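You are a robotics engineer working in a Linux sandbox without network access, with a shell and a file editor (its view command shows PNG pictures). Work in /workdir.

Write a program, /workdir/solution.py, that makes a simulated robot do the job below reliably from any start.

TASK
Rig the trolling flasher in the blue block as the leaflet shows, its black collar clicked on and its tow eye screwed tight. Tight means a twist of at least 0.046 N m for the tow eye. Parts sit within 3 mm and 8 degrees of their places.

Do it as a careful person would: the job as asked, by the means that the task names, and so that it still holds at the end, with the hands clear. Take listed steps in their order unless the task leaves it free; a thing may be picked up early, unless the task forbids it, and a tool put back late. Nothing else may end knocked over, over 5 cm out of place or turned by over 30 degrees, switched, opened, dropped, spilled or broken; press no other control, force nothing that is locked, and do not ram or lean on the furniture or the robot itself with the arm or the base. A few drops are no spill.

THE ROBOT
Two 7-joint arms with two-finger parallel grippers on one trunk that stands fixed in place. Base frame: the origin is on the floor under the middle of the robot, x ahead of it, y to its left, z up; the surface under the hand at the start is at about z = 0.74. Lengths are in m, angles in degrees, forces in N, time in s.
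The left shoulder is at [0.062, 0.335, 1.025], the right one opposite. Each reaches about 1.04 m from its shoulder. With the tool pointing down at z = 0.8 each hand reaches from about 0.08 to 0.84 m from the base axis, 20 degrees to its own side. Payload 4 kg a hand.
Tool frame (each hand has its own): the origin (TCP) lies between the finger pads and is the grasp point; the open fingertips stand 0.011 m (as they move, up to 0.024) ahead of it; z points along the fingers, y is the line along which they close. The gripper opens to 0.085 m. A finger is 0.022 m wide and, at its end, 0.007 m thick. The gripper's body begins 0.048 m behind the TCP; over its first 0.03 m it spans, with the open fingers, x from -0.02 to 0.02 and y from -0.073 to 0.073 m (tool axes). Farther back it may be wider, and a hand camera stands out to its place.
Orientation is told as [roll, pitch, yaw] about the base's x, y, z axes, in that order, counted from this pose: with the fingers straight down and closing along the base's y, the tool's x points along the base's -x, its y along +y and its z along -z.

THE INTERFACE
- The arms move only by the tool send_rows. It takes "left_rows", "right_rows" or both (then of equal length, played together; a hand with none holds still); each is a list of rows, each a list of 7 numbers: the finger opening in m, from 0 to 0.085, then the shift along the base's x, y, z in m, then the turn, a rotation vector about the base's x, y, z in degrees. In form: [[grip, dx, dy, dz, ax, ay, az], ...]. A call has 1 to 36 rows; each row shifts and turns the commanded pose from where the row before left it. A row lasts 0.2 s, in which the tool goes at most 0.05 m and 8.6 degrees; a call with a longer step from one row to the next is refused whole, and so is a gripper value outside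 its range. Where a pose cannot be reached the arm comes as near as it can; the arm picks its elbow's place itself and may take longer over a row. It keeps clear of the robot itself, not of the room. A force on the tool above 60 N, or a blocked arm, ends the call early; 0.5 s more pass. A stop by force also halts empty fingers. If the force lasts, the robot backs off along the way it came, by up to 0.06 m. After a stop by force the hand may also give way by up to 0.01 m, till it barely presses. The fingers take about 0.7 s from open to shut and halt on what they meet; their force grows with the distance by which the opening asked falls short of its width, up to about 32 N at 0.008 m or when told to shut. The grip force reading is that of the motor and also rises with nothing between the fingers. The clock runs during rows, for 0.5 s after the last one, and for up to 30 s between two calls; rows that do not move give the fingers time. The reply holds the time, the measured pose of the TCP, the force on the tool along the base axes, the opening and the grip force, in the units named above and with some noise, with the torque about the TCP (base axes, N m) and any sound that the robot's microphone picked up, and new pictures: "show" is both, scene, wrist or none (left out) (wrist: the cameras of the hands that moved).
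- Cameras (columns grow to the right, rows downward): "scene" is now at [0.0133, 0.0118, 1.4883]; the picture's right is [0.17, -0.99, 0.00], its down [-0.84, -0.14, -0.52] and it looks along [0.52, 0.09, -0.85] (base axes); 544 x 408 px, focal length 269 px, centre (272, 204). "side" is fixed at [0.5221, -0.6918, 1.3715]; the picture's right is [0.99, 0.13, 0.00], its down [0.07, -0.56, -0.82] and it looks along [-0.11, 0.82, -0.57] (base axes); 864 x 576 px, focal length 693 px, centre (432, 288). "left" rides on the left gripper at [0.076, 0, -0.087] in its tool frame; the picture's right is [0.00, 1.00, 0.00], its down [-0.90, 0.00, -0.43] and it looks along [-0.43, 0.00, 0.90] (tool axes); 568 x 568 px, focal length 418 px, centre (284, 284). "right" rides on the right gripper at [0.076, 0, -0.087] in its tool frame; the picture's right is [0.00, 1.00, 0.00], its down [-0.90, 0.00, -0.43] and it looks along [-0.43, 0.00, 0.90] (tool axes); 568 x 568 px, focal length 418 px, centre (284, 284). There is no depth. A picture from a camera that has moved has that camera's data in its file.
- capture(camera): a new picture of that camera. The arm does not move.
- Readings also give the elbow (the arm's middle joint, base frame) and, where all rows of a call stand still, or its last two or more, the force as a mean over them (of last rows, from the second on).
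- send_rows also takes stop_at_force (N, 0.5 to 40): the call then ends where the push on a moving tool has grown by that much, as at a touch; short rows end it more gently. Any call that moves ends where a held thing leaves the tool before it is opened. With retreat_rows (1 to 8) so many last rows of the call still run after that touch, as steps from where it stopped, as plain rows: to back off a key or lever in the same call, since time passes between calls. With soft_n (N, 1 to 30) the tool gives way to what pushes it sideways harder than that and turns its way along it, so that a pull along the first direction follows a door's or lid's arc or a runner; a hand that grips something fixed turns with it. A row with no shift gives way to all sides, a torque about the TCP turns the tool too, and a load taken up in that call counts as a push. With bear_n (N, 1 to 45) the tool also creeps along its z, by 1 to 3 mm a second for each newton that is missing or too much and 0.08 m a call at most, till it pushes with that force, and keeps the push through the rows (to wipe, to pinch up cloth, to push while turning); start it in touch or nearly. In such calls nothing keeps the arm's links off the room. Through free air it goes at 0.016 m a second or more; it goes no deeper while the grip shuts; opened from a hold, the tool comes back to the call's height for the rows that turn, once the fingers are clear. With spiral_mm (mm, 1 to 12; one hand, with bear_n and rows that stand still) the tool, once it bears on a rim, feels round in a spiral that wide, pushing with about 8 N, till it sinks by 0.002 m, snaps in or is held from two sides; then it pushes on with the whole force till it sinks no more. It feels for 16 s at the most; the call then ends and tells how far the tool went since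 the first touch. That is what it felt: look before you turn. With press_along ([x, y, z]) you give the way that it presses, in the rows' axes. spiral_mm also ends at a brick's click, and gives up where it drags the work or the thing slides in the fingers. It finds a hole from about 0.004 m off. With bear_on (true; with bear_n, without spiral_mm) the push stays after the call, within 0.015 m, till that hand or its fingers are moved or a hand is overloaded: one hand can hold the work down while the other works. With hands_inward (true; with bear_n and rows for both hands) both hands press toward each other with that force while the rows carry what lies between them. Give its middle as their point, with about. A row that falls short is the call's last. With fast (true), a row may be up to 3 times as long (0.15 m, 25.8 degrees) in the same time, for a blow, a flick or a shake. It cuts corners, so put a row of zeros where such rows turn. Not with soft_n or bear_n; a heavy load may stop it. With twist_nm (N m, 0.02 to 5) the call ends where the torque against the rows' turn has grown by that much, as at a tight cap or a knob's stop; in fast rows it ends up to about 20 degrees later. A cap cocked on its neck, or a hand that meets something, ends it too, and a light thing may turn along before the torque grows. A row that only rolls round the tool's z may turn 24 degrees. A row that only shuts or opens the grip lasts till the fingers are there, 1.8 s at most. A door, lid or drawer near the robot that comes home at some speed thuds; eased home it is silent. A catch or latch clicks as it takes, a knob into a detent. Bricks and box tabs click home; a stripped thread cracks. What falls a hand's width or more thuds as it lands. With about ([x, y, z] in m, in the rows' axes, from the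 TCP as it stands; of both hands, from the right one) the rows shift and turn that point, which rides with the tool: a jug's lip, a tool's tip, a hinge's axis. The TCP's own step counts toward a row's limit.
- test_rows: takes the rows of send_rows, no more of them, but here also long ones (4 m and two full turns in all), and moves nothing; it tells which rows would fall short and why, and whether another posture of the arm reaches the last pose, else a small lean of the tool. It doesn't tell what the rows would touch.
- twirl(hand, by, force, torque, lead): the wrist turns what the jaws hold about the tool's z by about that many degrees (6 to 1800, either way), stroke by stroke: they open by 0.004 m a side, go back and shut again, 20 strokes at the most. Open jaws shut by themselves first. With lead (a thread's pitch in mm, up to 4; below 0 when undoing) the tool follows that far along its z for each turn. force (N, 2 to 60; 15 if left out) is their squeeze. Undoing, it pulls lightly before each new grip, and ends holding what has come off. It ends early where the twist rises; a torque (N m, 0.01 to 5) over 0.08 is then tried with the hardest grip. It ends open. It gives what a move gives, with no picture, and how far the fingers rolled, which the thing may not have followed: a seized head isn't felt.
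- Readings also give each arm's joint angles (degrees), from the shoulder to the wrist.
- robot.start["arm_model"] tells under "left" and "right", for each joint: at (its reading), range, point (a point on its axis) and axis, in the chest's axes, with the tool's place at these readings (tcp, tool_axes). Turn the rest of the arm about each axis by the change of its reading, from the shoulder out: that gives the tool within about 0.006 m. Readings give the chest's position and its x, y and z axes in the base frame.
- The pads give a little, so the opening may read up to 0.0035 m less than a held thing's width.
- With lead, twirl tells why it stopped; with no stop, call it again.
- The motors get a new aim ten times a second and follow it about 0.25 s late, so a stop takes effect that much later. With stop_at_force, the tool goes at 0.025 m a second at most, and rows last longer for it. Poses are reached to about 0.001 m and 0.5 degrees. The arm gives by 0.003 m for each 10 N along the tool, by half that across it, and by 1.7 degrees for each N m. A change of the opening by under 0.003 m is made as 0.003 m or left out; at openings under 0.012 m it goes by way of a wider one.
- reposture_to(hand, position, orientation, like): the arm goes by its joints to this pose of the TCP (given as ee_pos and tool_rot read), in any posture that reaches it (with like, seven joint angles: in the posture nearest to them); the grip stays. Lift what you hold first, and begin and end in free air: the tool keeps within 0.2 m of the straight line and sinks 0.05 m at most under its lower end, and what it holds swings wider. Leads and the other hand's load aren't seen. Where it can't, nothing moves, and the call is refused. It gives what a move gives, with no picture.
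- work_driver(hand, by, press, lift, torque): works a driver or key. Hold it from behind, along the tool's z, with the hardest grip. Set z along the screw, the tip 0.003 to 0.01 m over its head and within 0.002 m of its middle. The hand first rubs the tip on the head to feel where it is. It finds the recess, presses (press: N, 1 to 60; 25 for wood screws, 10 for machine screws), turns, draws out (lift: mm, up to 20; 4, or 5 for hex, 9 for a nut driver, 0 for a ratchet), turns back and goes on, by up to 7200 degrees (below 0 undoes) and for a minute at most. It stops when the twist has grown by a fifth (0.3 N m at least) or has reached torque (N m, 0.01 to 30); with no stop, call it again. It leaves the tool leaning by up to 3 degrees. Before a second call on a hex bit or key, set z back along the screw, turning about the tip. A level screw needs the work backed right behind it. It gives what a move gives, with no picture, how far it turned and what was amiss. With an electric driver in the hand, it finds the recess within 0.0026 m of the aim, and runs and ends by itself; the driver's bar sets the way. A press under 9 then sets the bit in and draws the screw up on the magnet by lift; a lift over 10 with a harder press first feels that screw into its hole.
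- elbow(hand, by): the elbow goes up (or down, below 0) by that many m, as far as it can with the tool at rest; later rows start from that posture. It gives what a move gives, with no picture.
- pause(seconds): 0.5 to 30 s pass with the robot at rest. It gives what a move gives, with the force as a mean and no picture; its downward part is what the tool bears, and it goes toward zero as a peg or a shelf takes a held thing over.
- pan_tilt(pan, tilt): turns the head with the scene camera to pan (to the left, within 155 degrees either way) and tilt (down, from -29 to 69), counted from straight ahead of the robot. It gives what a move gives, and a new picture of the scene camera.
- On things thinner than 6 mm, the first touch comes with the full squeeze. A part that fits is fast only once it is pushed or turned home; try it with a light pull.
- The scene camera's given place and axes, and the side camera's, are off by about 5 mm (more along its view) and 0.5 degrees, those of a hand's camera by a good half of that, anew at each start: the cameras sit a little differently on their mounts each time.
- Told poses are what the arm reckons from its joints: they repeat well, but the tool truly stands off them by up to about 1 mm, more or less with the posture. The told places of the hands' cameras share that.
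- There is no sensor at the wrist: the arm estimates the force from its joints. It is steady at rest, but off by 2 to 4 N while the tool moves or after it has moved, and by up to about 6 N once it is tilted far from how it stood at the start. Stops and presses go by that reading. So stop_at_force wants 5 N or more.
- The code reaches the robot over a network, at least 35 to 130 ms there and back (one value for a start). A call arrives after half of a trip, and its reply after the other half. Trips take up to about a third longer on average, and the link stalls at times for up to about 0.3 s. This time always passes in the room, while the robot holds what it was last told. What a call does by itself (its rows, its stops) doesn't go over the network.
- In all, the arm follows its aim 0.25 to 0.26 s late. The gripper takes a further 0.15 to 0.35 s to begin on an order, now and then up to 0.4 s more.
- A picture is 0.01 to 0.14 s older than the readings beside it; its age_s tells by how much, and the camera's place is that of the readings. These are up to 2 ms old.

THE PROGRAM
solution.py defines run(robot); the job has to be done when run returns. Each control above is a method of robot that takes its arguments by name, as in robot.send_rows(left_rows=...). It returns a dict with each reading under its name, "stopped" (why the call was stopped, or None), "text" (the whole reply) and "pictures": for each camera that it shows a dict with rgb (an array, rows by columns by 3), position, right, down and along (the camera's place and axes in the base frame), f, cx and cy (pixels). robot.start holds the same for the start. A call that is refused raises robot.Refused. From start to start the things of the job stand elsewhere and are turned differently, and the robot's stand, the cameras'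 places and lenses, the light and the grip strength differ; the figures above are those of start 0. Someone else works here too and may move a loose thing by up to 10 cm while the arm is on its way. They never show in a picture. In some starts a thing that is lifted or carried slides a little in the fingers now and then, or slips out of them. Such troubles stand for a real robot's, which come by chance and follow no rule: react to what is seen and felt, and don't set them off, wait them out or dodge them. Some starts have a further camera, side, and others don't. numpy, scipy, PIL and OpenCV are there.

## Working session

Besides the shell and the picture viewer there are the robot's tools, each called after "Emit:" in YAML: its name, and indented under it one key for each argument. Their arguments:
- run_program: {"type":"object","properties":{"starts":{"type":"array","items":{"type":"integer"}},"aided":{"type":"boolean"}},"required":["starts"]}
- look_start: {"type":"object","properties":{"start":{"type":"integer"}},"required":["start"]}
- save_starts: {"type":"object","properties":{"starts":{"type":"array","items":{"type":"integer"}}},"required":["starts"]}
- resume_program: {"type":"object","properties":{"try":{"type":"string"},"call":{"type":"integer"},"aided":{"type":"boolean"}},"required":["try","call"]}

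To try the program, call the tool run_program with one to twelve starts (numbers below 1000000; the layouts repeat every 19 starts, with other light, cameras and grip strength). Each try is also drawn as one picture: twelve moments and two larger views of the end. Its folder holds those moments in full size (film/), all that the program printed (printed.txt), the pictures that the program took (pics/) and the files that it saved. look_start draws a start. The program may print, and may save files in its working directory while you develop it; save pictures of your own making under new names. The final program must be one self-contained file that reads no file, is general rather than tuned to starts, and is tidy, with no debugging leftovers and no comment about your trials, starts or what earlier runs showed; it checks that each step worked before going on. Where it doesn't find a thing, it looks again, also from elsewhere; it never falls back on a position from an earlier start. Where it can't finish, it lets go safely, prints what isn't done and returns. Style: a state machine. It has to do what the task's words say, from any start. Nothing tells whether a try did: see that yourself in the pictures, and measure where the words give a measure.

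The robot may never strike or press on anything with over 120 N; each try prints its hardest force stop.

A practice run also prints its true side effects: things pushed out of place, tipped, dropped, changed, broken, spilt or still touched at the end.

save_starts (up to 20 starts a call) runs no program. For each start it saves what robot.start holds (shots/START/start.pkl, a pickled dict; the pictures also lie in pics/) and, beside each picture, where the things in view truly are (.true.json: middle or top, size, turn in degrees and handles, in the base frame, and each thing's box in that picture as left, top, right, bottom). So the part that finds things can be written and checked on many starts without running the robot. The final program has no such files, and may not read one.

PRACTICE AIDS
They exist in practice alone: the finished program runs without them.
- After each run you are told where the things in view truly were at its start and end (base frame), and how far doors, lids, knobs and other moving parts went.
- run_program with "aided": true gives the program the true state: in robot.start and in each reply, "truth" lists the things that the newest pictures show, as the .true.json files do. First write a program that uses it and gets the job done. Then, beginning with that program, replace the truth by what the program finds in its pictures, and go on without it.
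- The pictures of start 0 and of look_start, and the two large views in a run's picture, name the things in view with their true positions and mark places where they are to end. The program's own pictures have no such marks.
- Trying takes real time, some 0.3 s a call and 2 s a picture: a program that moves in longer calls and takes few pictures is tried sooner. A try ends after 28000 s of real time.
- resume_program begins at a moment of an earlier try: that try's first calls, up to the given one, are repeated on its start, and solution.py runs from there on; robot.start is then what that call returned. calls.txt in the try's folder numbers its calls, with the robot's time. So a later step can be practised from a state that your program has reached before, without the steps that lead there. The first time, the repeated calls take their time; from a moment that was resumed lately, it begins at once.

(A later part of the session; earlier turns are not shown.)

```bash
cd /workdir && sed -n 520,860p src/g_job.py
```

```text
    def fingertips_on(self, moves, opening):
        """Arms and paths of the hand with which the fingertips can lead the part through moves, the best first.

        One fingertip at least stays over the board.
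        """
        part, options = self.part, []
        top = at_height(part.middle, part.cloud[norm((part.cloud - part.middle)[:, :2]) < opening / 2 + 0.008, 2].max())
        cloud, boxes = self.bench.cloud(part), hand_boxes(opening)
        cloud = cloud[cloud[:, 2] > top[2] + 2.5 * MM * part.flat]
        sides = part.pose.yaw + np.arange(0, 360, 15)
        if part.shape is LEAF:
            sides = azimuth(part.pose.axis) + np.array([90, -90])
        for az, tilt in itertools.product(sides, (0, 12, -12, 25, -25, 38, -38, 50, 62)):
            start = pinching(top, hand(az, tilt), np.array([-np.sign(tilt) * PAD_HALF, 0, fingertip(opening)]))
            path, tips = [move @ start for move in moves], top + np.outer([1, -1], heading(az + 90) * opening / 2)
            if min(self.bench.inset(move(tips)).max() for move in moves) > 0.003:
                if all(self.bench.room(pose, boxes, cloud) > 2 * MM for pose in [start.shifted(UP * 0.03), *path]):
                    options += [(self.effort(arm, start) + self.strain(arm, path[-1]) + abs(tilt) / 10, arm, path)
                                for arm in self.arms]
        return [option[1:] for option in sorted(options, key=lambda option: option[0])]

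    def slide_part(self):
        """Slides a part that cannot be taken where it is; failing that, takes its neighbour away."""
        part = self.part
        if self.bench.inset(part.middle) > 0.03:
            self.useless.append(part.middle)
        openings = (0.048, 0.004) if part.flat else (0.004,)
        for slide, opening in ((slide, opening) for slide in self.slides() for opening in openings):
            moves = slide_path(part.middle, (0, np.zeros(3)), slide)
            for arm, path in self.fingertips_on(moves, opening):
                if self.reaches(arm, path[0].shifted(UP * 0.06), *path):
                    arm.set_grip(opening, rest=3)
                    if self.go(arm, path[0].shifted(UP * 0.03), path):
                        self.arm = arm
                        self.lead(path)
                        part.pose, part.measured = self.bench.settled(part.shape, moves[-1] @ part.pose), False
                        return self.approach
        near = [thing for thing in self.bench.loose
                if thing is not part and not thing.kind.perch and norm(thing.middle - part.middle) < 0.17]
        if not near:
            raise Trouble("there is no way to slide the %s" % part.kind.name)
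        self.part, self.useless = min(near, key=lambda thing: norm(thing.middle - part.middle)), []
        return self.approach

    def lead(self, path):
        """Sets the fingertips down at the start of a path and leads them along it under a light push."""
        arm = self.arm
        arm.settle(path[0].shifted(UP * 0.008))
        arm.slide(-UP * 0.022, step=0.0012, stop_at_force=6)
        log(arm, "touch", path[0])
        arm.press(8, -UP)
        for first in range(1, len(path), 7):
            poses = [Pose(at_height(pose.p, arm.aim.p[2]), pose.R) for pose in path[first:first + 7]]
            arm.press(8, -UP, *poses, rest=0, turn_step=1.5)
            log(arm, "led", poses[-1])
        arm.slide(UP * 0.012, step=0.0015)
        arm.slide(UP * 0.02, step=0.005)

    # ------------------------------------------------------------ the shaft

    def ways_to_block(self, arm, held):
        """For either way round of the tab, the tool's poses: two to look from, at the slot, in it, and drawn back."""
        goals = [self.block.pose @ Pose(UP * BLOCK.height, spin(angle)) @ held.inverse() for angle in (0, 180)]
        for goal in sorted(goals, key=lambda pose: self.strain(arm, pose)):
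            looks = [goal.shifted(UP * 0.025 + way * goal.R[:, 1]) for way in (0.045, -0.045)]
            yield *looks, goal, goal.shifted(-UP * TAB_DEPTH), goal.shifted(self.way_out(goal) + UP * 0.007)

    def stand_shaft(self):
        """Puts the shaft's tab into the block's slot."""
        arm, block = self.arm, self.block
        for first, second, goal, *rest in self.ways_to_block(arm, arm.held):
            if self.go(arm, first, [second, goal, *rest]):
                break
        else:
            return self.lay_aside()
        views, prior = [arm.look(), arm.look(second)], block.pose
        rough = best_move(BLOCK, prior, views, shifts(*LEVEL * 0.005))
        block.pose = fit(BLOCK, rough, views, [0.003, 0.003, 0.0002], [0.01, 0.01, 2])[0]
        note("block", block, prior, 0, views)
        goal, mouth = block.pose @ prior.inverse() @ goal, block.pose.p[2] + BLOCK.height
        arm.move(goal.shifted(UP * 0.015), step=0.02)
        for along, across in ((0, 0), (1.5, 0), (-1.5, 0), (0, 1.2), (0, -1.2), (3, 0), (-3, 0), (0, 2.4), (0, -2.4)):
            arm.settle(goal.shifted(block.pose.R @ [along * MM, across * MM, 0.004]), arm.held.p)
            depth = self.work_tab_in(mouth)
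            if depth > TAB_DEPTH - 0.003:
                self.let_go(Pose(block.pose(UP * (BLOCK.height - TAB_DEPTH)), block.pose.R))
                self.shaft, self.felt = self.part, True
                return self.draw_back
            arm.slide(UP * (depth + 0.006), step=0.005)
        raise Trouble("the shaft does not go into the block")

    def work_tab_in(self, mouth):
        """Lowers the tab; where it sticks in the slot, twists it to and fro under a push. Tells how deep it has got."""
        arm = self.arm
        depth, twist = mouth - self.lower(TAB_DEPTH + 0.008, force=8)[2], 0
        log(arm, "in %.1f" % (depth / MM))
        for angle in (0, 2, -2, 4, -4, 7, -7, 0):
            if not -1 * MM < depth < TAB_DEPTH - 0.003:
                break
            foot = arm.pose(arm.held.p)
            arm.press(12 if depth < 0.005 else 20, -UP, swung(arm.aim, foot, angle - twist))
            depth, twist = mouth - arm.pose(arm.held.p)[2], angle
            log(arm, "twisted %d: %.1f" % (angle, depth / MM))
        if depth > TAB_DEPTH - 0.003:
            arm.press(15, -UP)
            log(arm, "home %.1f" % ((mouth - arm.pose(arm.held.p)[2]) / MM))
        return depth

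    def measure_shaft(self, views):
        """Measures the shaft's lean from the sides of its bare upper stretch."""
        height, last = self.stack_height(), self.rig[-1]
        pieces = [Rod(max(height / MM + 1, 150), SHAFT.height / MM - 0.5)]
        if SHAFT.height - height < 0.04:
            pieces += last.shape.raised(height - last.shape.height)
        bare = Shape(*pieces)
        upright = Pose(self.shaft.pose.p, self.block.pose.R)
        pivot = UP * TAB_DEPTH / 2
        rough = best_move(bare, upright, views, np.c_[np.zeros((2, 3)), LEVEL * np.radians(2.6)], pivot)
        pose, share = fit(bare, rough, views, 0.0001, [1.5, 1.5, 0.01], reaches=(2, 2), pivot=pivot)
        note("shaft", Thing(Kind("rod", bare, "", 0, 223, 0), pose), upright, share, views)
        if share < 0.45:
            raise Trouble("the shaft's tip is not to be seen")
        self.shaft.pose = Pose(upright.p, pose.R)

    def stack_height(self, count=None):
        """How far up the shaft the parts on it reach, or the first of them."""
        return 25 * MM + sum(thing.kind.rise for thing in self.rig[1:count])

    def on_axis(self, thing):
        """Where a rigged thing sits if the shaft stands plumb."""
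        height = self.stack_height(self.rig.index(thing)) - thing.kind.sink
        return Pose(self.shaft.pose.p + UP * height, spin(thing.pose.yaw))

    def on_shaft(self, height, az):
        """The tool pose that has the held part's foot at a height on the shaft, with the camera side toward az."""
        held, shaft = self.arm.held, self.shaft.pose
        axis = -UP if self.part.shape is EYE else held.axis
        R = hand(az, upright_tilt(axis))
        return pinching(shaft(UP * height), swing(R @ axis, shaft.axis) @ R, held.p)

    def lower_on_shaft(self, height, **options):
        """Lowers the held part along the shaft toward a height, and tells how far above that it has stopped."""
        shaft, arm = self.shaft.pose, self.arm
        foot = self.lower(shaft.local(arm.pose(arm.held.p))[2] - height, -shaft.axis, **options)
        log(arm, "lowered to %.1f: %.1f short" % (height / MM, (shaft.local(foot)[2] - height) / MM))
        return shaft.local(foot)[2] - height

    # ------------------------------------------------------------ parts that go on the shaft

    def looks_at_tip(self, az):
        """Two poses from which the camera sees the shaft's tip beside the held part."""
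        over = self.on_shaft(SHAFT.height + 0.014, az)
        back = -np.sign(hand_angles(over.R)[1] - 5) * heading(az)
        reach = max(0.045, norm(self.part.shape.corners[:, :2]).max() + 0.02)
        if back @ heading(az) > 0:
            reach = 0.015
        return [over.shifted(reach * back + way * heading(az + 90)) for way in (0.045, -0.045)]

    def can_thread(self):
        """Whether the hand clears the shaft and the parts on it, as the part now sits in the fingers."""
        tilt = upright_tilt(self.arm.held.axis)
        return 44 < tilt < 70 or -42 < tilt < -26

    def sides(self, seat):
        """From where the hand can come to the shaft, the best first; after a trouble, rather from another side."""
        arm = self.arm
        cloud, boxes = self.bench.cloud(self.part, *self.rig), hand_boxes(spread_for(arm.width))
        square, options = self.block.pose.yaw - (self.on_shaft(seat, 0) @ arm.held).yaw, []
        for angle in range(0, 360, 10):
            az = square + angle
            low, looks = self.on_shaft(seat, az), self.looks_at_tip(az)
            away = low.shifted(self.way_out(low) + UP * 0.02)
            gap = min(self.bench.room(pose, boxes, cloud) for pose in (low, away))
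            if gap > 3 * MM:
                cost = self.effort(arm, low) + max(self.strain(arm, pose) for pose in looks)
                cost += max(0, 0.02 - gap) / 0.003
                cost += {STAR: 12, CARRIER: 4}.get(self.part.shape, 0) * (angle % 90 > 0)
                cost += 5 * (self.troubles > 0 and self.side is not None and abs(wrap(az - self.side)) < 25)
                poses = looks[0].shifted(UP * 0.02), *looks, self.on_shaft(SHAFT.height, az), low, away
                options.append((cost, az, poses))
        for _, az, poses in sorted(options, key=lambda option: option[0]):
            if self.reaches(arm, *poses):
                yield az, poses[1:]

    def way_out(self, pose):
        """The level step that takes open fingers off the shaft."""
        return -0.06 * unit(pose.axis * [1, 1, 0])

    def thread(self):
        """Puts the held part over the shaft's tip."""
        arm = self.arm
        top, seat, self.felt = SHAFT.height, self.seat_height(), False
        for self.side, poses in itertools.islice(self.sides(seat), 8 * self.can_thread()):
            if self.go(arm, poses[0], poses[1:]):
                break
        else:
            return self.lay_aside()
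        views = [arm.look(), arm.look(poses[1])]
        self.measure_shaft(views)
        self.check_hold(views)
        if not self.can_thread():
            return self.lay_aside()
        arm.move(self.on_shaft(top + 0.014, self.side), step=0.02)
        arm.settle(self.on_shaft(top + 0.004, self.side), arm.held.p)
        log(arm, "settled", self.on_shaft(top + 0.004, self.side))
        arm.heard = ""
        entry = min(0.014, top - seat - 0.002)
        if self.lower_on_shaft(top - entry, force=8) > max(entry - 0.005, 0.002):
            raise Trouble("the %s does not go over the shaft" % self.part.kind.name)
        return self.seat

    def seat(self):
        """Lowers the part onto the one below and lets go. If it slips, it slides there by itself."""
        arm, part = self.arm, self.part
        try:
            self.descend(self.seat_height())
            if part.shape is COLLAR:
                self.push_till_click()
        except Trouble:
            if arm.load:
                raise
        self.let_go(Pose(self.shaft.pose(UP * self.seat_height()), (arm.pose @ arm.held).R))
        return self.press_collar if part.shape is COLLAR and not self.clicked else self.draw_back

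    def seat_height(self):
        return self.stack_height() - self.part.kind.sink

    def descend(self, seat):
        """The star and the collar have to find the bush's boss on their way down, the hood the tips of the leaves.

        The other parts slide the last bit by themselves if the fingers meet the rig first.
        """
        arm, shape = self.arm, self.part.shape
        wide_bore, near = shape in (STAR, COLLAR), {COLLAR: 0.0045, STAR: 0.006, HOOD: 0.003}.get(shape, 0.02)
        if SHAFT.height - seat > 0.035:
            self.lower_on_shaft(seat + 0.018, step=0.005, force=10)
        for offset in np.r_[np.zeros((1, 3)), circle(4) * 1.2 * MM]:
            if wide_bore:
                arm.settle(self.on_shaft(seat + 0.013, self.side).shifted(offset), arm.held.p)
            else:
                arm.slide(offset)
            above = self.lower_on_shaft(seat - 0.005, step=0.0012, force=6) - 0.005
            if above < near:
                self.felt = -0.003 < above < 0.0045
                return
            arm.slide(UP * 0.008 - offset * (not wide_bore), step=0.004)
        raise Trouble("the %s does not go down to its place" % self.part.kind.name)

    def push_till_click(self):
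        arm = self.arm
        for force in (18, 30, 45):
            arm.heard = ""
            try:
                arm.press(force, -self.shaft.pose.axis, rest=8)
            finally:
                self.clicked = "snap" in arm.heard or "click" in arm.heard
            log(arm, "pushed %d" % force)
            if self.clicked:
                return

    def press_collar(self):
        """Presses the collar down with the fingertips, one on each side of the bush's boss, till it clicks."""
        arm, gap = self.arm, 0.017
        corner = np.array([-PAD_HALF, 0, fingertip(gap)])
        arm.slide(UP * 0.018, step=0.008)
        arm.grip = gap
        for back in (1.0, 3.0, -1.0):
            spot = self.part.pose(UP * COLLAR.height) - back * MM * heading(self.side)
            pose = pinching(spot, hand(self.side, THREAD_TILT), corner)
            arm.move(pose.shifted(UP * 0.02), step=0.01)
            arm.settle(pose.shifted(UP * 0.012), corner, rise=6 * MM)
            arm.slide(-UP * 0.015, step=0.0012, stop_at_force=8)
            log(arm, "touch", pose)
            self.push_till_click()
            arm.slide(UP * 0.012, step=0.005)
            if self.clicked:
                break
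        return self.draw_back

    def draw_back(self):
        """Takes the fingers off the shaft and looks whether the part is in its place."""
        arm, part = self.arm, self.part
        lifted = arm.aim.shifted(UP * 0.015)
        arm.move(lifted, step=0.008)
        arm.grip = max(arm.grip, 0.04)
        view = arm.look(lifted.shifted(self.way_out(lifted) + UP * 0.01), step=0.02)
        seen = presence(part, view, self.bench.board)
        note("rigged", part, None, seen, [view])
        return self.count_in() if seen > PLAIN or self.felt else self.check_shaft

    def check_shaft(self):
        """Looks whether a part that has slipped over the shaft has come down to its place."""
        arm, part = self.arm, self.part
        part.pose = Pose(self.shaft.pose(UP * self.seat_height()), self.block.pose.R)
        pose = Pose(part.pose.p + UP * 0.035 - 0.06 * heading(self.side), hand(self.side, THREAD_TILT))
        arm.set_grip(0.06, rest=3)
        self.travel(arm, pose)
        view = arm.look()
        angles = range(0, 90, 8) if part.shape in (STAR, CARRIER) else (0,)
        turns = [Thing(part.kind, part.pose @ Pose(R=spin(angle))) for angle in angles]
        rated = [(presence(each, view, self.bench.board), each.pose) for each in turns]
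        seen, part.pose = max(rated, key=lambda each: each[0])
        note("checked", part, None, seen, [view])
        if seen < PLAIN:
            self.bench.forget(part)
            return self.survey
        return self.press_collar if part.shape is COLLAR and not self.clicked else self.count_in()

    # ------------------------------------------------------------ the leaves

    def leaf_seat(self, slot, turned=0.0):
        return self.rigged(CARRIER)[0].pose @ Pose(R=spin(90 * slot + turned)) @ Pose(LEAF_SEAT)

    def place_rotor(self, pose):
        self.rigged(CARRIER)[0].pose = pose
        for leaf in self.rigged(LEAF):
            leaf.pose = self.leaf_seat(leaf.slot)

    def measure_spinner(self, thing, views):
        """The pose of the star or the carrier, which turn freely on the shaft."""
        shape, prior, fits = thing.shape, self.on_axis(thing), []
        for angle in range(-45, 45, 5):
            rough = best_move(shape, prior @ Pose(R=spin(angle)), views, shifts(*LEVEL * 0.005))
            fits.append(fit(shape, rough, views, [0.002, 0.002, 0.0012], [0.5, 0.5, 5], (4, 3, 2, 2)))
        note("rotor", Thing(thing.kind, max(fits, key=lambda each: each[1])[0]), thing.pose, max(each[1] for each in fits), views)
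        return max(fits, key=lambda each: each[1])[0]

    def askew(self, thing):
        return wrap(thing.pose.yaw - self.block.pose.yaw, 90)

    def over_slot(self, slot, turned=0.0):
        """The tool poses in which the held leaf is brought to a slot, the last with the leaf in its seat."""
        seat = self.leaf_seat(slot, turned)
        goal = seat @ self.arm.held.inverse()
        return [goal.shifted(UP * 0.03 + seat.R @ [0.015, 0.02, 0]), goal.shifted(UP * 0.028), goal]

    def empty_slots(self):
        return set(range(4)) - {leaf.slot for leaf in self.rigged(LEAF)}

    def slot_leaf(self):
```

```bash
cd /workdir && sed -n 860,1134p src/g_job.py
```

```text
    def slot_leaf(self):
        """Stands the held leaf in a slot of the carrier, with its jagged edge inward."""
        arm, part, empty = self.arm, self.part, self.empty_slots()
        for slot in sorted(empty, key=lambda slot: self.strain(arm, self.over_slot(slot)[1])):
            poses = self.over_slot(slot)
            if self.go(arm, poses[0], poses[1:]):
                break
        else:
            raise Trouble("no slot for the leaf is within reach")
        self.place_rotor(self.measure_spinner(self.rigged(CARRIER)[0], [arm.look(), arm.look(poses[1])]))
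        if not self.sink_leaf(self.leaf_seat(slot)):
            raise Trouble("the leaf does not go into its slot")
        part.slot = slot
        self.turn_rotor(empty - {slot})
        self.let_go(self.leaf_seat(slot))
        arm.slide(UP * 0.025, step=0.008)
        view = self.glance(arm, part.pose.R @ [0.012, 0.03, 0], part.pose.R @ [0.012, -0.03, 0])
        share = fit(LEAF, part.pose, [view], 0.001, 3)[1]
        note("rigged", part, None, share, [view])
        return self.count_in() if share > SLOTTED else self.check_slot

    def check_slot(self):
        """Looks from both sides whether a leaf that has left the fingers over the rig stands in the nearest slot."""
        arm, part = self.arm, self.part
        part.slot = min(self.empty_slots(), key=lambda slot: norm(self.leaf_seat(slot).p - part.pose.p))
        part.pose = self.leaf_seat(part.slot)
        looks = [(part.pose @ self.grasp.tool).shifted(part.pose.R @ [0.025, side, 0.035]) for side in (0.04, -0.04)]
        self.travel(arm, looks[0], looks[1:])
        views = [arm.look(), arm.look(looks[1])]
        self.place_rotor(self.measure_spinner(self.rigged(CARRIER)[0], views))
        part.pose = self.leaf_seat(part.slot)
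        share = fit(LEAF, part.pose, views, 0.001, 3)[1]
        note("checked", part, None, share, views)
        if share > SLOTTED:
            return self.count_in()
        self.miss(part, part.pose)
        return self.survey

    def sink_leaf(self, seat):
        """Lowers the held leaf into a slot, trying a little to either side if it stands up; tells whether it is in."""
        arm = self.arm
        for aside in (0, 1.5, -1.5, 3, -3):
            arm.settle(seat @ Pose([0, aside * MM, 0.022]) @ arm.held.inverse(), arm.held.p, rise=6 * MM)
            foot = self.lower(0.025, -seat.axis, step=0.0012, force=6)
            log(arm, "in %.1f" % ((foot - seat.p)[2] / MM))
            if foot[2] < seat.p[2] + 0.008:
                return True
            arm.slide(UP * (seat.p[2] + 0.024 - foot[2]), step=0.004)
        return False

    def turn_rotor(self, empty):
        """Turns the carrier by the held leaf: to bring an empty slot near, at last to square it with the block."""
        arm, carrier, options = self.arm, self.rigged(CARRIER)[0], []
        for angle in np.arange(-90, 91, 15 if empty else 90) - self.askew(carrier):
            strain = min([self.strain(arm, self.over_slot(slot, angle)[1]) for slot in empty], default=0)
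            options.append((max(0, strain - 1.5) + abs(angle) / 90, angle))
        start = carrier.pose.inverse() @ arm.aim.shifted(UP * 1.5 * MM)
        for _, angle in sorted(options):
            arc = [carrier.pose @ Pose(R=spin(each)) @ start for each in np.linspace(0, angle, int(abs(angle) / 4) + 2)]
            if self.roomy(arm, arm.chain.follow(arm.joints, arc + spread([arc[-1], arc[-1].shifted(UP * 0.04)]))):
                if abs(angle) > 2:
                    arm.move(*arc, rest=1)
                    log(arm, "turned %.0f" % angle)
                    self.place_rotor(carrier.pose @ Pose(R=spin(angle)))
                return

    # ------------------------------------------------------------ the tow eye

    def start_eye(self):
        """Sets the tow eye on the shaft's tip."""
        arm, top = self.arm, SHAFT.height
        az = azimuth(self.shaft.pose.p - arm.chain.shoulder)
        over = self.on_shaft(top + 0.015, az)
        looks = [over.shifted(-0.01 * heading(az) + way * heading(az + 90)) for way in (0.04, -0.04)]
        self.travel(arm, looks[0], [looks[1], self.on_shaft(top - 0.012, az)])
        views = [arm.look(), arm.look(looks[1])]
        self.measure_shaft(views)
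        self.check_hold(views)
        arm.move(self.on_shaft(top + 0.014, az), step=0.02)
        arm.settle(self.on_shaft(top + 0.004, az), arm.held.p)
        short = self.lower_on_shaft(top - 0.012, step=0.001, force=6)
        if not 0.0015 < short < 0.0135:
            raise Trouble("the tow eye does not sit on the shaft's tip")
        return self.tighten

    def round_tip(self, az):
        """The tool pose that has the pads round the tow eye's body, if the shaft stands plumb."""
        return Pose(self.shaft.pose.p + UP * (SHAFT.height - 0.007 + fingertip(KINDS["tow eye"].width)), hand(az, 0))

    def pinch_tip(self, pose):
        """Comes down round the shaft's tip and shuts the fingers; tells whether the tow eye is between them."""
        arm = self.arm
        arm.settle(pose.shifted(UP * 0.026))
        arm.slide(UP * (pose.p[2] - arm.pose.p[2]), step=0.004, stop_at_force=8)
        arm.set_grip(0.0, rest=3)
        log(arm, "felt", pose)
        return abs(arm.opening - KINDS["tow eye"].width) < 0.003

    def twirl(self, by):
        """Screws the tow eye on and tells whether it is tight. The hand drifts in this, so it is led back after."""
        arm = self.arm
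        try:
            arm.read(self.robot.twirl(hand=arm.name, by=by, force=25, torque=TIGHT, lead=PITCH))
        except self.robot.Refused:
            arm.take_stock()
        arm.aim, arm.grip = arm.pose, arm.opening
        log(arm, "twirl")
        if arm.opening < 0.008:
            raise Trouble("the fingers have lost the tow eye")
        tight, goal = "torque asked for" in (arm.reply["stopped"] or ""), self.round_tip(hand_angles(arm.aim.R)[0])
        arm.move(Pose(arm.aim.p + np.clip(goal.p - arm.aim.p, -2 * MM, 2 * MM), goal.R), step=0.002, rest=1)
        return tight

    def tighten(self):
        """Screws the tow eye on till the twist has reached its mark twice running."""
        arm = self.arm
        arm.load, arm.lost = None, Pose(self.shaft.pose(UP * (SHAFT.height - 0.007)), self.shaft.pose.R)
        if not any(self.twirl(240) and self.twirl(60) for _ in range(20)):
            raise Trouble("the tow eye does not come tight")
        self.part.pose, arm.lost = arm.lost, None
        arm.set_grip(0.04, rest=3)
        arm.slide(UP * 0.04, step=0.01)
        return self.count_in()

    def feel_for_eye(self):
        """Learns whether a tow eye that has left the fingers sits on the shaft's tip."""
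        arm = self.arm
        pose = self.round_tip(azimuth(self.shaft.pose.p - arm.chain.shoulder))
        arm.set_grip(0.04, rest=3)
        self.travel(arm, pose.shifted(UP * 0.035), [pose])
        if self.pinch_tip(pose):
            return self.tighten
        arm.set_grip(0.04, rest=3)
        self.leave(arm)
        return self.survey

    # ------------------------------------------------------------ what has play: the star, the rotor and the shaft

    def check_rig(self):
        """Looks at the finished rig: do star and rotor stand as the leaflet shows them, and is the shaft plumb?"""
        star, carrier = self.rigged(STAR) + self.rigged(CARRIER)
        ways = [(0, [Pose(self.shaft.pose.p + 0.11 * (UP - heading(az)), hand(az, THREAD_TILT))
                     for az in (first, first + 40)]) for first in range(0, 360, 20)]
        second = self.easiest(ways, OPEN)[1]
        views = [self.arm.look(), self.arm.look(second)]
        hood = best_move(HOOD, self.on_axis(self.rigged(HOOD)[0]), views, shifts(*LEVEL * 0.006))
        hood = fit(HOOD, hood, views, [0.003, 0.003, 0.001], [1, 1, 0.01])[0]
        for view in views:
            view.covered |= HOOD.draw(view, hood)
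        star.pose = self.measure_spinner(star, views)
        self.place_rotor(self.measure_spinner(carrier, views))
        self.measure_foot(views)
        self.square = all(abs(self.askew(thing)) < 4.5 for thing in (star, carrier))
        self.lean = (hood.p - self.shaft.pose.p) @ self.block.pose.R[:, 1]
        self.plumb = abs(self.lean) < PLUMB
        log(self.arm, "lean %.1f" % (self.lean / MM))
        self.handlings += 1
        if not self.square and self.handlings < 11:
            return self.turn_square
        return self.set_plumb if not self.plumb and self.handlings < 14 else self.finish

    def measure_foot(self, views):
        """Measures anew where the block's slot lies, in the direction in which the shaft can lean."""
        block, across = self.block, self.block.pose.R[:, 1]
        for view, thing in itertools.product(views, self.rigged(STAR) + self.rigged(CARRIER)):
            view.covered |= thing.shape.draw(view, thing.pose)
        seen = fit(BLOCK, block.pose, views, [0.002, 0.002, 0.001], [0.01, 0.01, 1])[0]
        self.shaft.pose = self.shaft.pose.shifted(across * ((seen.p - self.shaft.pose.p) @ across))

    def set_plumb(self):
        """Stands the shaft plumb by shutting the fingers on the tow eye, a little past the plumb: it springs back."""
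        toward = -np.sign(self.lean)
        self.past_plumb = toward * np.clip(toward * self.past_plumb + 0.6 * MM, 1.4 * MM, 3 * MM)
        poses = [self.round_tip(self.block.pose.yaw + angle).shifted(self.past_plumb * self.block.pose.R[:, 1])
                 for angle in (0, 180, 20, -20, 160, -160)]
        ways = [(k // 2, [pose.shifted(UP * 0.035), pose]) for k, pose in enumerate(poses)]
        found = self.pinch_tip(self.easiest(ways, 0.034)[1])
        self.arm.set_grip(0.034, rest=3)
        self.arm.slide(UP * 0.04, step=0.01)
        if not found:
            raise Trouble("the tow eye is not between the fingers")
        return self.check_rig

    def easiest(self, ways, opening):
        """Takes a hand to the start of the easiest of some ways, each given with its cost, and gives that way."""
        options = [(cost + max(self.effort(arm, pose) for pose in poses), arm, poses)
                   for cost, poses in ways for arm in self.arms]
        for _, arm, poses in sorted(options, key=lambda option: option[0]):
            if self.reaches(arm, *poses):
                arm.set_grip(opening, rest=3)
                if self.go(arm, poses[0], poses[1:]):
                    self.arm = arm
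                    return poses
        raise Trouble("there is no way to the rig")

    def turn_square(self):
        """Lines the rotor up with the star, or else the star, which takes the rotor along, with the block."""
        star, carrier = self.rigged(STAR)[0], self.rigged(CARRIER)[0]
        apart = wrap(carrier.pose.yaw - star.pose.yaw, 90)
        if abs(apart) > 5:
            return self.lead_round(carrier, 1.2 * apart)
        return self.lead_round(star, wrap(self.askew(star) + apart / 2, 90))

    def lead_round(self, part, askew):
        """Takes an arm of the star or of the carrier loosely between the fingers and leads it round the shaft."""
        self.part, ways = part, []
        first, radius, height, gap = (45, 0.054, 0, 0.014) if part.shape is STAR else (0, 0.031, 0.012, 0.009)
        sides = part.pose.yaw + first + np.arange(0, 360, 90)
        for az, share, tilt in itertools.product(sides, (1, 0.5, 0.3), (THREAD_TILT, 62)):
            spot = part.pose.p + UP * height - radius * heading(az)
            start = pinching(spot, hand(az, tilt), pinch_point(gap, 6 * MM, tilt))
            angle = -share * askew - 2 * np.sign(askew)
            arc = [swung(start, part.pose.p, each) for each in np.linspace(0, angle, int(abs(angle) / 2) + 2)]
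            outside = [pose.shifted(0.6 * self.way_out(pose)) for pose in (start, arc[-1])]
            ways.append((4 / share + tilt / 10, [outside[0], *arc, outside[1]]))
        _, start, *arc, _ = self.easiest(ways, gap + 0.012)
        arm = self.arm
        if arm.move(start, step=0.005, stop_at_force=8):
            arm.set_grip(gap, rest=4)
            arm.move(*arc, rest=2)
            log(arm, "swung %.0f" % wrap(arc[-1].yaw - start.yaw))
            arm.set_grip(gap + 0.012, rest=3)
        arm.slide(0.6 * self.way_out(arm.aim), step=0.012)
        return self.check_rig

    # ------------------------------------------------------------ troubles and the end

    def lay_aside(self):
        return self.put_back if self.part.kind.perch else self.set_down

    def recover(self):
        """Gets clear. A part in the fingers is tried again, at times with a new grip; a lost one is looked for."""
        arm, part = self.arm, self.part
        if not arm:
            return self.survey if self.block else self.look_for_board
        arm.take_stock()
        over_shaft = arm.lost and self.shaft and self.from_block(arm.lost(part.shape.middle)) < 0.03
        if arm.lost:
            self.miss(part, arm.lost)
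            part.pose = arm.lost
        if not arm.load:
            arm.lost = None
            arm.set_grip(max(arm.grip, spread_for(arm.width)), rest=3)
        self.leave(arm)
        if arm.load:
            return self.place() if self.troubles % 3 and part.shape is not STAR else self.lay_aside()
        if len(self.rig) == len(ORDER):
            return self.check_rig
        if over_shaft and self.is_due(part) and self.side is not None:
            return {EYE: self.feel_for_eye, LEAF: self.check_slot}.get(part.shape, self.check_shaft)
        return self.survey

    def finish(self):
        """Puts down what is held, takes the hands away and tells what is left undone."""
        for step in (lambda: self.lay_aside()(), self.set_down, self.let_down):
            with contextlib.suppress(*self.setbacks):
                if self.arm and self.arm.load:
                    self.leave(self.arm)
                    step()
        for arm in self.arms:
            with contextlib.suppress(*self.setbacks):
                self.park(arm)
        left = ORDER[len(self.rig):] + ["clicking the collar on"] * (bool(self.rigged(COLLAR)) and not self.clicked)
        left += ["setting the star and the rotor square"] * (not self.square)
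        left += ["standing the shaft plumb"] * (not self.plumb)
        print("Not done: %s." % ", ".join(left) if left else "The flasher is rigged.")

    def let_down(self):
        """Lowers what is held onto whatever is below, and lets go."""
        self.lower(self.arm.pose.p[2] - TABLE_Z, step=0.004)
        self.let_go(self.arm.pose @ self.arm.held)


def run(robot):
    Rigger(robot).run()
```

```bash
cd /workdir && cat src/d_world.py src/f_grasp.py
```

```text
# ---------------------------------------------------------------- the kit and the bench

WALLS = np.array([0.42, 0.57])  # how far behind and left of the board's middle the arms may go
APRON = 0.048  # how far the table reaches out from under the board's near edge
THREAD_TILT = 52


class Kind:
    """A sort of part. It is gripped where it is width wide, at height hold; the pads reach dip below that.

    On the shaft it sinks over the part below and takes up rise. Let go with a lean under rock, it falls on its foot;
    knocked over, it leans by lying. Its stand holds it at height perch over the board. A fit of sure finds it.
    """

    def __init__(self, name, shape, colour, width=0, hold=0, dip=0, rise=None, sink=0, spins=range(0, 360, 15),
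                 tilt=THREAD_TILT, rock=24, lying=90, perch=0, sure=0.45):
        self.name, self.shape, self.colour, self.spins, self.tilt = name, shape, colour, spins, tilt
        self.width, self.hold, self.dip, self.sink, self.perch = np.array([width, hold, dip, sink, perch]) * MM
        self.rise = shape.height - self.sink if rise is None else rise * MM
        self.rock, self.lying, self.sure = rock, lying, sure
        self.unlike = colour if colour in ("red", "green", "orange", "blue") else "foreign"
        self.reversible = shape in (BEAD, KEEL, COLLAR, TUBE)


# In the order in which they are looked for: the plainest first.
KINDS = {kind.name: kind for kind in [
    Kind("leaflet", LEAFLET, "paper", sure=0.3),
    Kind("block", BLOCK, "blue"),
    Kind("leaf hood", HOOD, "orange", 15.6, 14.5, 4.6, sink=5.4, rock=42),
    Kind("leaf carrier", CARRIER, "orange", 15, 28, 6, rock=40),
    Kind("red bead", BEAD, "red", 13, 5, 4.3),
    Kind("green bead", BEAD, "green", 13, 5, 4.3, sure=0.57),
    Kind("disc star", STAR, "grey", 61, 0.6, 6, rise=1.2, spins=(0, 90, 180, 270), perch=21),
    Kind("shaft", SHAFT, "grey", 4, 46, 11, tilt=58, rock=0, perch=8.3),
    Kind("star bush", BUSH, "white", 26, 4.5, 3.7, rise=8.2, rock=40, lying=121),
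    Kind("collar", COLLAR, "black", 26, 4.2, 3.2, rise=8.4, rock=42),
    Kind("keel weight", KEEL, "grey", 18, 8, 7),
    Kind("core tube", TUBE, "white", 11, 12, 9, rock=6),
    Kind("leaf", LEAF, "silver", 1.2, 70, 8, rise=0, spins=(0,), tilt=-8, rock=0, perch=6, sure=0.32),
    Kind("tow eye", EYE, "brass", 12.8, 7, 4, tilt=0),
    Kind("nose cone", CONE, "grey", 20, 3.6, 2.9, rock=34, lying=121)]}


class Body:
    def __init__(self, shape, pose):
        self.shape, self.pose = shape, pose

    @property
    def middle(self):
        return self.pose(self.shape.middle)

    @property
    def cloud(self):
        return self.pose(self.shape.cloud)


class Thing(Body):
    def __init__(self, kind, pose, fallen=False):
        super().__init__(kind.shape, pose)
        self.kind, self.fallen, self.slot, self.measured = kind, fallen, None, False

    @property
    def perched(self):
        return self.kind.perch > 0 and not self.fallen

    @property
    def stands(self):
        return self.shape is SHAFT or lean(self.pose.axis) < 42

    @property
    def flat(self):
        """Whether it is a leaf or the star, and has fallen."""
        return self.fallen and self.shape in (LEAF, STAR)

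    def ends(self):
        """Its pose, and the one with the other end up if that is all the same."""
        return [self.pose, reversed_pose(self.shape, self.pose)][:1 + self.kind.reversible]


def reversed_pose(shape, pose):
    return pose @ Pose(UP * shape.height, np.diag([1.0, -1.0, -1.0]))


def box_gaps(boxes, points):
    """Least distance from points to boxes; below zero inside."""
    if not len(points):
        return 1.0
    q = np.maximum(boxes[:, None, 0] - points, points - boxes[:, None, 1])
    return (norm(np.maximum(q, 0)) + np.minimum(q.max(2), 0)).min()


def box_corners(boxes):
    choice = np.array([[i & 1, i & 2, i & 4] for i in range(8)]) > 0
    return np.where(choice, boxes[:, None, 1], boxes[:, None, 0]).reshape(-1, 3)


class Bench:
    """The board on the table with the fixtures, the loose parts and the rig."""

    def __init__(self, board):
        self.board, self.half = board, BOARD.corners.max(0)[:2]
        self.fixtures, self.loose, self.rig = [], [], []
        self.rim = board(Sheet(np.array([[-1, -1], [1, -1], [1, 1], [-1, 1]]) * self.half / MM).edges(None)[0])

    def inset(self, points):
        """How far inside the board's edge points lie."""
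        return (self.half - abs(self.board.local(points)[..., :2])).min(-1)

    def off_table(self, points):
        return self.board.local(points)[..., 0] < -self.half[0] - APRON

    def floor(self, points):
        return np.where(self.inset(points) > 0, BOARD_Z, TABLE_Z)

    def outward(self, point):
        """The way out over the board's nearest edge, in degrees."""
        local = self.board.local(point)[:2]
        return self.board.yaw + azimuth(local * (self.half - abs(local) <= self.inset(point)))

    def settled(self, shape, pose):
        """Where a part comes to rest after a slide: level on the board, or leaning off its edge."""
        middle, k = pose(shape.middle), abs(pose.R[2]).argmax()
        pose = shape.resting(swing(pose.R[:, k], UP * np.sign(pose.R[2, k])) @ pose.R, middle, BOARD_Z)
        edge = at_height(middle + self.inset(middle) * heading(self.outward(middle)), BOARD_Z)
        return pose if self.inset(middle) > 0 else Pose(edge, tipped(self.outward(middle), 19)) @ Pose(-edge) @ pose

    def rim_near(self, thing):
        """The board's edge, where it rises above a thing's foot."""
        return self.rim if self.floor(thing.middle) < BOARD_Z else self.rim[:0]

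    def forget(self, thing):
        self.loose = [each for each in self.loose if each is not thing]

    def bodies(self, *but):
        return [body for body in self.fixtures + self.loose + self.rig if body not in but]

    def cloud(self, *but):
        return np.concatenate([body.cloud for body in self.bodies(*but)])

    def room(self, tool, boxes, cloud):
        """The gap between a hand and the nearest point of a cloud, up to 50 mm."""
        corners = tool(box_corners(boxes))
        near = np.all((cloud > corners.min(0) - 0.05) & (cloud < corners.max(0) + 0.05), axis=1)
        return min(0.05, box_gaps(boxes, tool.local(cloud[near])))

    def headroom(self, tool, boxes):
        """The gap between a hand and the board or table."""
        corners = tool(box_corners(boxes))
        return min((corners[:, 2] - self.floor(corners)).min(), self.room(tool, boxes, self.rim))


def pinch_point(width, dip, tilt, x=None):
    """The point between the pads that the lowest corner of a tilted hand passes by dip; x may set it to one side."""
    sine, cosine = np.sin(np.radians(tilt)), np.cos(np.radians(tilt))
    if x is None:
        x = -max(0.0, PAD_HALF - dip / (abs(sine) + cosine)) * np.clip(tilt / 25, -1, 1)
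    back = (dip - PAD_HALF * abs(sine) - x * sine) / cosine
    return np.array([x, 0, fingertip(width) - back])


def upright_tilt(axis):
    """The tilt of the hand that stands up an axis given in the tool frame."""
    return np.degrees(np.arctan2(axis[0], -axis[2]))


def pinching(point, R, pinch):
    """The tool pose with axes R that has its pinch point at point."""
    return Pose(point - R @ pinch, R)


def swung(pose, point, degrees):
    """A pose turned about the vertical through a point."""
    return Pose(point, spin(degrees)) @ Pose(-point) @ pose


def blend(a, b, share):
    return Pose(a.p + share * (b.p - a.p), turn(share * rotvec(b.R @ a.R.T)) @ a.R)


def spread(poses, step=0.015):
    """Poses at small steps along a path."""
    dense = []
    for a, b in zip(poses, poses[1:]):
        count = int(max(norm(b.p - a.p), 0.15 * norm(rotvec(b.R @ a.R.T))) / step) + 1
        dense += [blend(a, b, k / count) for k in range(count)]
    return dense + [poses[-1]]


def slide_path(middle, start, end, step=0.015):
    """The moves of a flat part from one turn about its middle and shift to another, at small steps."""
    count = int(max(norm(end[1] - start[1]), 0.15 * np.radians(abs(end[0] - start[0]))) / step) + 2
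    return [swung(Pose(), middle, angle).shifted(shift)
            for angle, shift in zip(np.linspace(start[0], end[0], count), np.linspace(start[1], end[1], count))]


# ---------------------------------------------------------------- ways to take a part

TILTS = np.arange(-38, 63, 4.0)  # at which the hand can work close over the board
# Holds that serve only to move a part: the hand's tilt, and how many mm off the middle of the pads the part sits.
ODD_HOLDS = ((0, 0), (0, 7), (0, -7), (0, 8.5), (0, -8.5), (25, -6), (25, -9), (38, -9), (-25, 9), (-36, 8))


def spread_for(width):
    """The opening with which the fingers go round a part."""
    return min(OPEN, width + 0.012)


def landing(kind, held, width):
    """How best to let a held part go over a level floor: its cost, the tool's pose and whether the part will stand."""
    leans = np.array([lean(hand(0, tilt) @ held.axis) for tilt in TILTS])
    stands = leans.min() < kind.rock
    misses = leans if stands else abs(leans - kind.lying)
    corners, options = box_corners(hand_boxes(spread_for(width))), []
    for tilt, miss in zip(TILTS, misses):
        if miss < (kind.rock if stands else misses.min() + 10):
            pose = kind.shape.resting(hand(0, tilt) @ held.R, np.zeros(3), 0.0) @ held.inverse()
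            drop = max(0.0, -pose(corners)[:, 2].min())
            cost = drop / MM + 4 * (miss / max(kind.rock, 5)) ** 2
            options.append((cost, pose.shifted(UP * (drop + 0.3 * MM)), stands))
    return min(options, key=lambda option: option[0])


class Grasp:
    """A way to take a thing: the hand's axes and a spot in the thing's frame, and the point between the pads for it.

    With a final one the thing can go straight to its place; else it is set down first.
    """

    def __init__(self, pose, axes, spot, pinch, width, cost=0.0, final=True):
        self.pose, self.spot, self.width, self.cost, self.final = pose, spot, width, cost, final
        self.tool, self.pinch, self.opening = pinching(spot, axes, pinch), pinch, spread_for(width)

    @property
    def way_off(self):
        """The direction from which the fingers come, and in which they lift the thing."""
        closing = self.pose.R @ self.tool.R[:, 1]
        return self.pose.axis if lean(self.pose.axis) < 42 else unit(UP - closing * closing[2])


def grasps_of(part, floor):
    if part.shape is SHAFT:
        return shaft_grasps(part)
    if part.shape is LEAF and part.fallen:
        return leaf_grasps(part)
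    return standing_grasps(part) if part.stands else lying_grasps(part, floor)


def shaft_grasps(part):
    """Ways to take the lying shaft: near its tab and deep in the fingers, as far as what is under it allows."""
    kind, down = part.kind, azimuth(-part.pose.R[2])
    holds, dips = kind.hold + np.array([0, -10, 15, 35, 60, 90]) * MM, np.array([11, 7, 5, 3.8, 2.8]) * MM
    for axes, bother in ((hand(down, kind.tilt), 0), (hand(down + 180, -40), 8)):
        tilt = hand_angles(part.pose.R @ axes)[1]
        for hold, dip in itertools.product(holds, dips):
            cost = bother + (kind.dip - dip) / MM + abs(hold - kind.hold) / 0.008
            yield Grasp(part.pose, axes, UP * hold, pinch_point(kind.width, dip, tilt), kind.width, cost)


def standing_grasps(part):
    """Ways to take a part that stands. A carrier that leans swings in the grip, so it has to be stood up first."""
    kind, spot = part.kind, UP * part.kind.hold
    steady = part.shape is not CARRIER or lean(part.pose.axis) < 10
    for angle in kind.spins:
        pinch = pinch_point(kind.width, kind.dip, kind.tilt)
        yield Grasp(part.pose, hand(angle, kind.tilt), spot, pinch, kind.width, 0, steady)
        for tilt, x in ODD_HOLDS if not kind.perch else ():
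            pinch = pinch_point(kind.width, kind.dip, tilt, x * MM)
            yield Grasp(part.pose, hand(angle, tilt), spot, pinch, kind.width, 14 + abs(x) / 7, False)


def leaf_grasps(part):
    """Ways to take a fallen leaf: by its faces if it is steep, else across its widest part, if there is air below."""
    by_faces = [(z, 0, cover, 1.2) for z in (70, 55, 40, 25, 10) for cover in (8, 3)]
    by_rim = [(40, x, cover, 31) for x in (0, 4, -4, 7.5, -7.5) for cover in (9, 6.5, 4.5)]
    for angle, tilt in itertools.product((0, 90, 180, 270), range(-180, 180, 8)):
        axes = hand(angle, tilt)
        _, closing, fingers = part.pose.R[2] @ axes
        if abs(closing) >= 0.72 or fingers >= -0.5:
            continue
        for z, x, cover, width in np.array(by_rim if angle % 180 else by_faces) * MM:
            cost = 10 + 8 * (1 + fingers) + (9 * MM - cover + abs(x) / 3) / MM + max(0, abs(tilt) - 66) / 20
            grasp = Grasp(part.pose, axes, UP * z, np.array([x, 0, fingertip(width) - cover]), width, cost, False)
            if grasp.tool.local(LEAF.corners)[:, 2].min() > fingertip(width) - 0.05:
                yield grasp


def lying_grasps(part, floor):
    """Ways to take a part that has fallen over: across its axis, by its ends or, if nothing else fits, askew."""
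    kind = part.kind
    for pose in part.ends():
        toward = azimuth(pose.axis)
        ways = [(az, UP * kind.hold, kind.width)
                for az in toward + np.arange(0, 360, 180 if lean(pose.axis) < 160 else 30)]
        if kind.reversible:
            ways.append((toward + 90, kind.shape.middle, kind.shape.height))
        for az, spot, width in ways:
            dip = min(pose(spot)[2] - floor - 0.7 * MM, 10 * MM)
            for tilt in (58, 52, 40, 28, 16, 8, 0, -8, -16, -24, -31, -38):
                for x in (-7, -3.5, 0, 3.5, 7) + (-8.5, 8.5) * (tilt == 0):
                    pinch = pinch_point(width, dip, tilt, x * MM)
                    cover = fingertip(width) - pinch[2]
                    if cover < 2.5 * MM:
                        continue
                    cost = max(0, 4 * MM - cover) / MM + abs(x) / 14
                    grasp = Grasp(pose, pose.R.T @ hand(az, tilt), spot, pinch, width, cost)
                    held = grasp.tool.inverse()
                    on_shaft = upright_tilt(held.axis)
                    threads = kind.shape in (BEAD, KEEL, TUBE, CONE) and (50 < on_shaft < 67 or -39 < on_shaft < -30)
                    if threads and abs(held.axis[1]) < 0.1:
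                        tips = np.array([[side, 0, fingertip(width)] for side in (-PAD_HALF, PAD_HALF)])
                        hang = -grasp.tool(tips)[:, 2].min()
                        grasp.cost += 2 * (on_shaft < 0) + max(0, hang) / 0.004
                    else:
                        cost, _, stands = landing(kind, held, width)
                        grasp.cost, grasp.final = grasp.cost + cost + (6 if stands else 20), False
                    yield grasp
    for az, (tilt, x) in itertools.product(range(0, 360, 15), ODD_HOLDS + ((52, -7),)):
        across = (part.cloud - part.middle) @ heading(az + 90)
        spot = part.middle + heading(az + 90) * (across.max() + across.min()) / 2
        pinch = pinch_point(np.ptp(across), spot[2] - floor - 0.7 * MM, tilt, x * MM)
        yield Grasp(part.pose, part.pose.R.T @ hand(az, tilt), part.pose.local(spot), pinch, np.ptp(across), 45, False)
```

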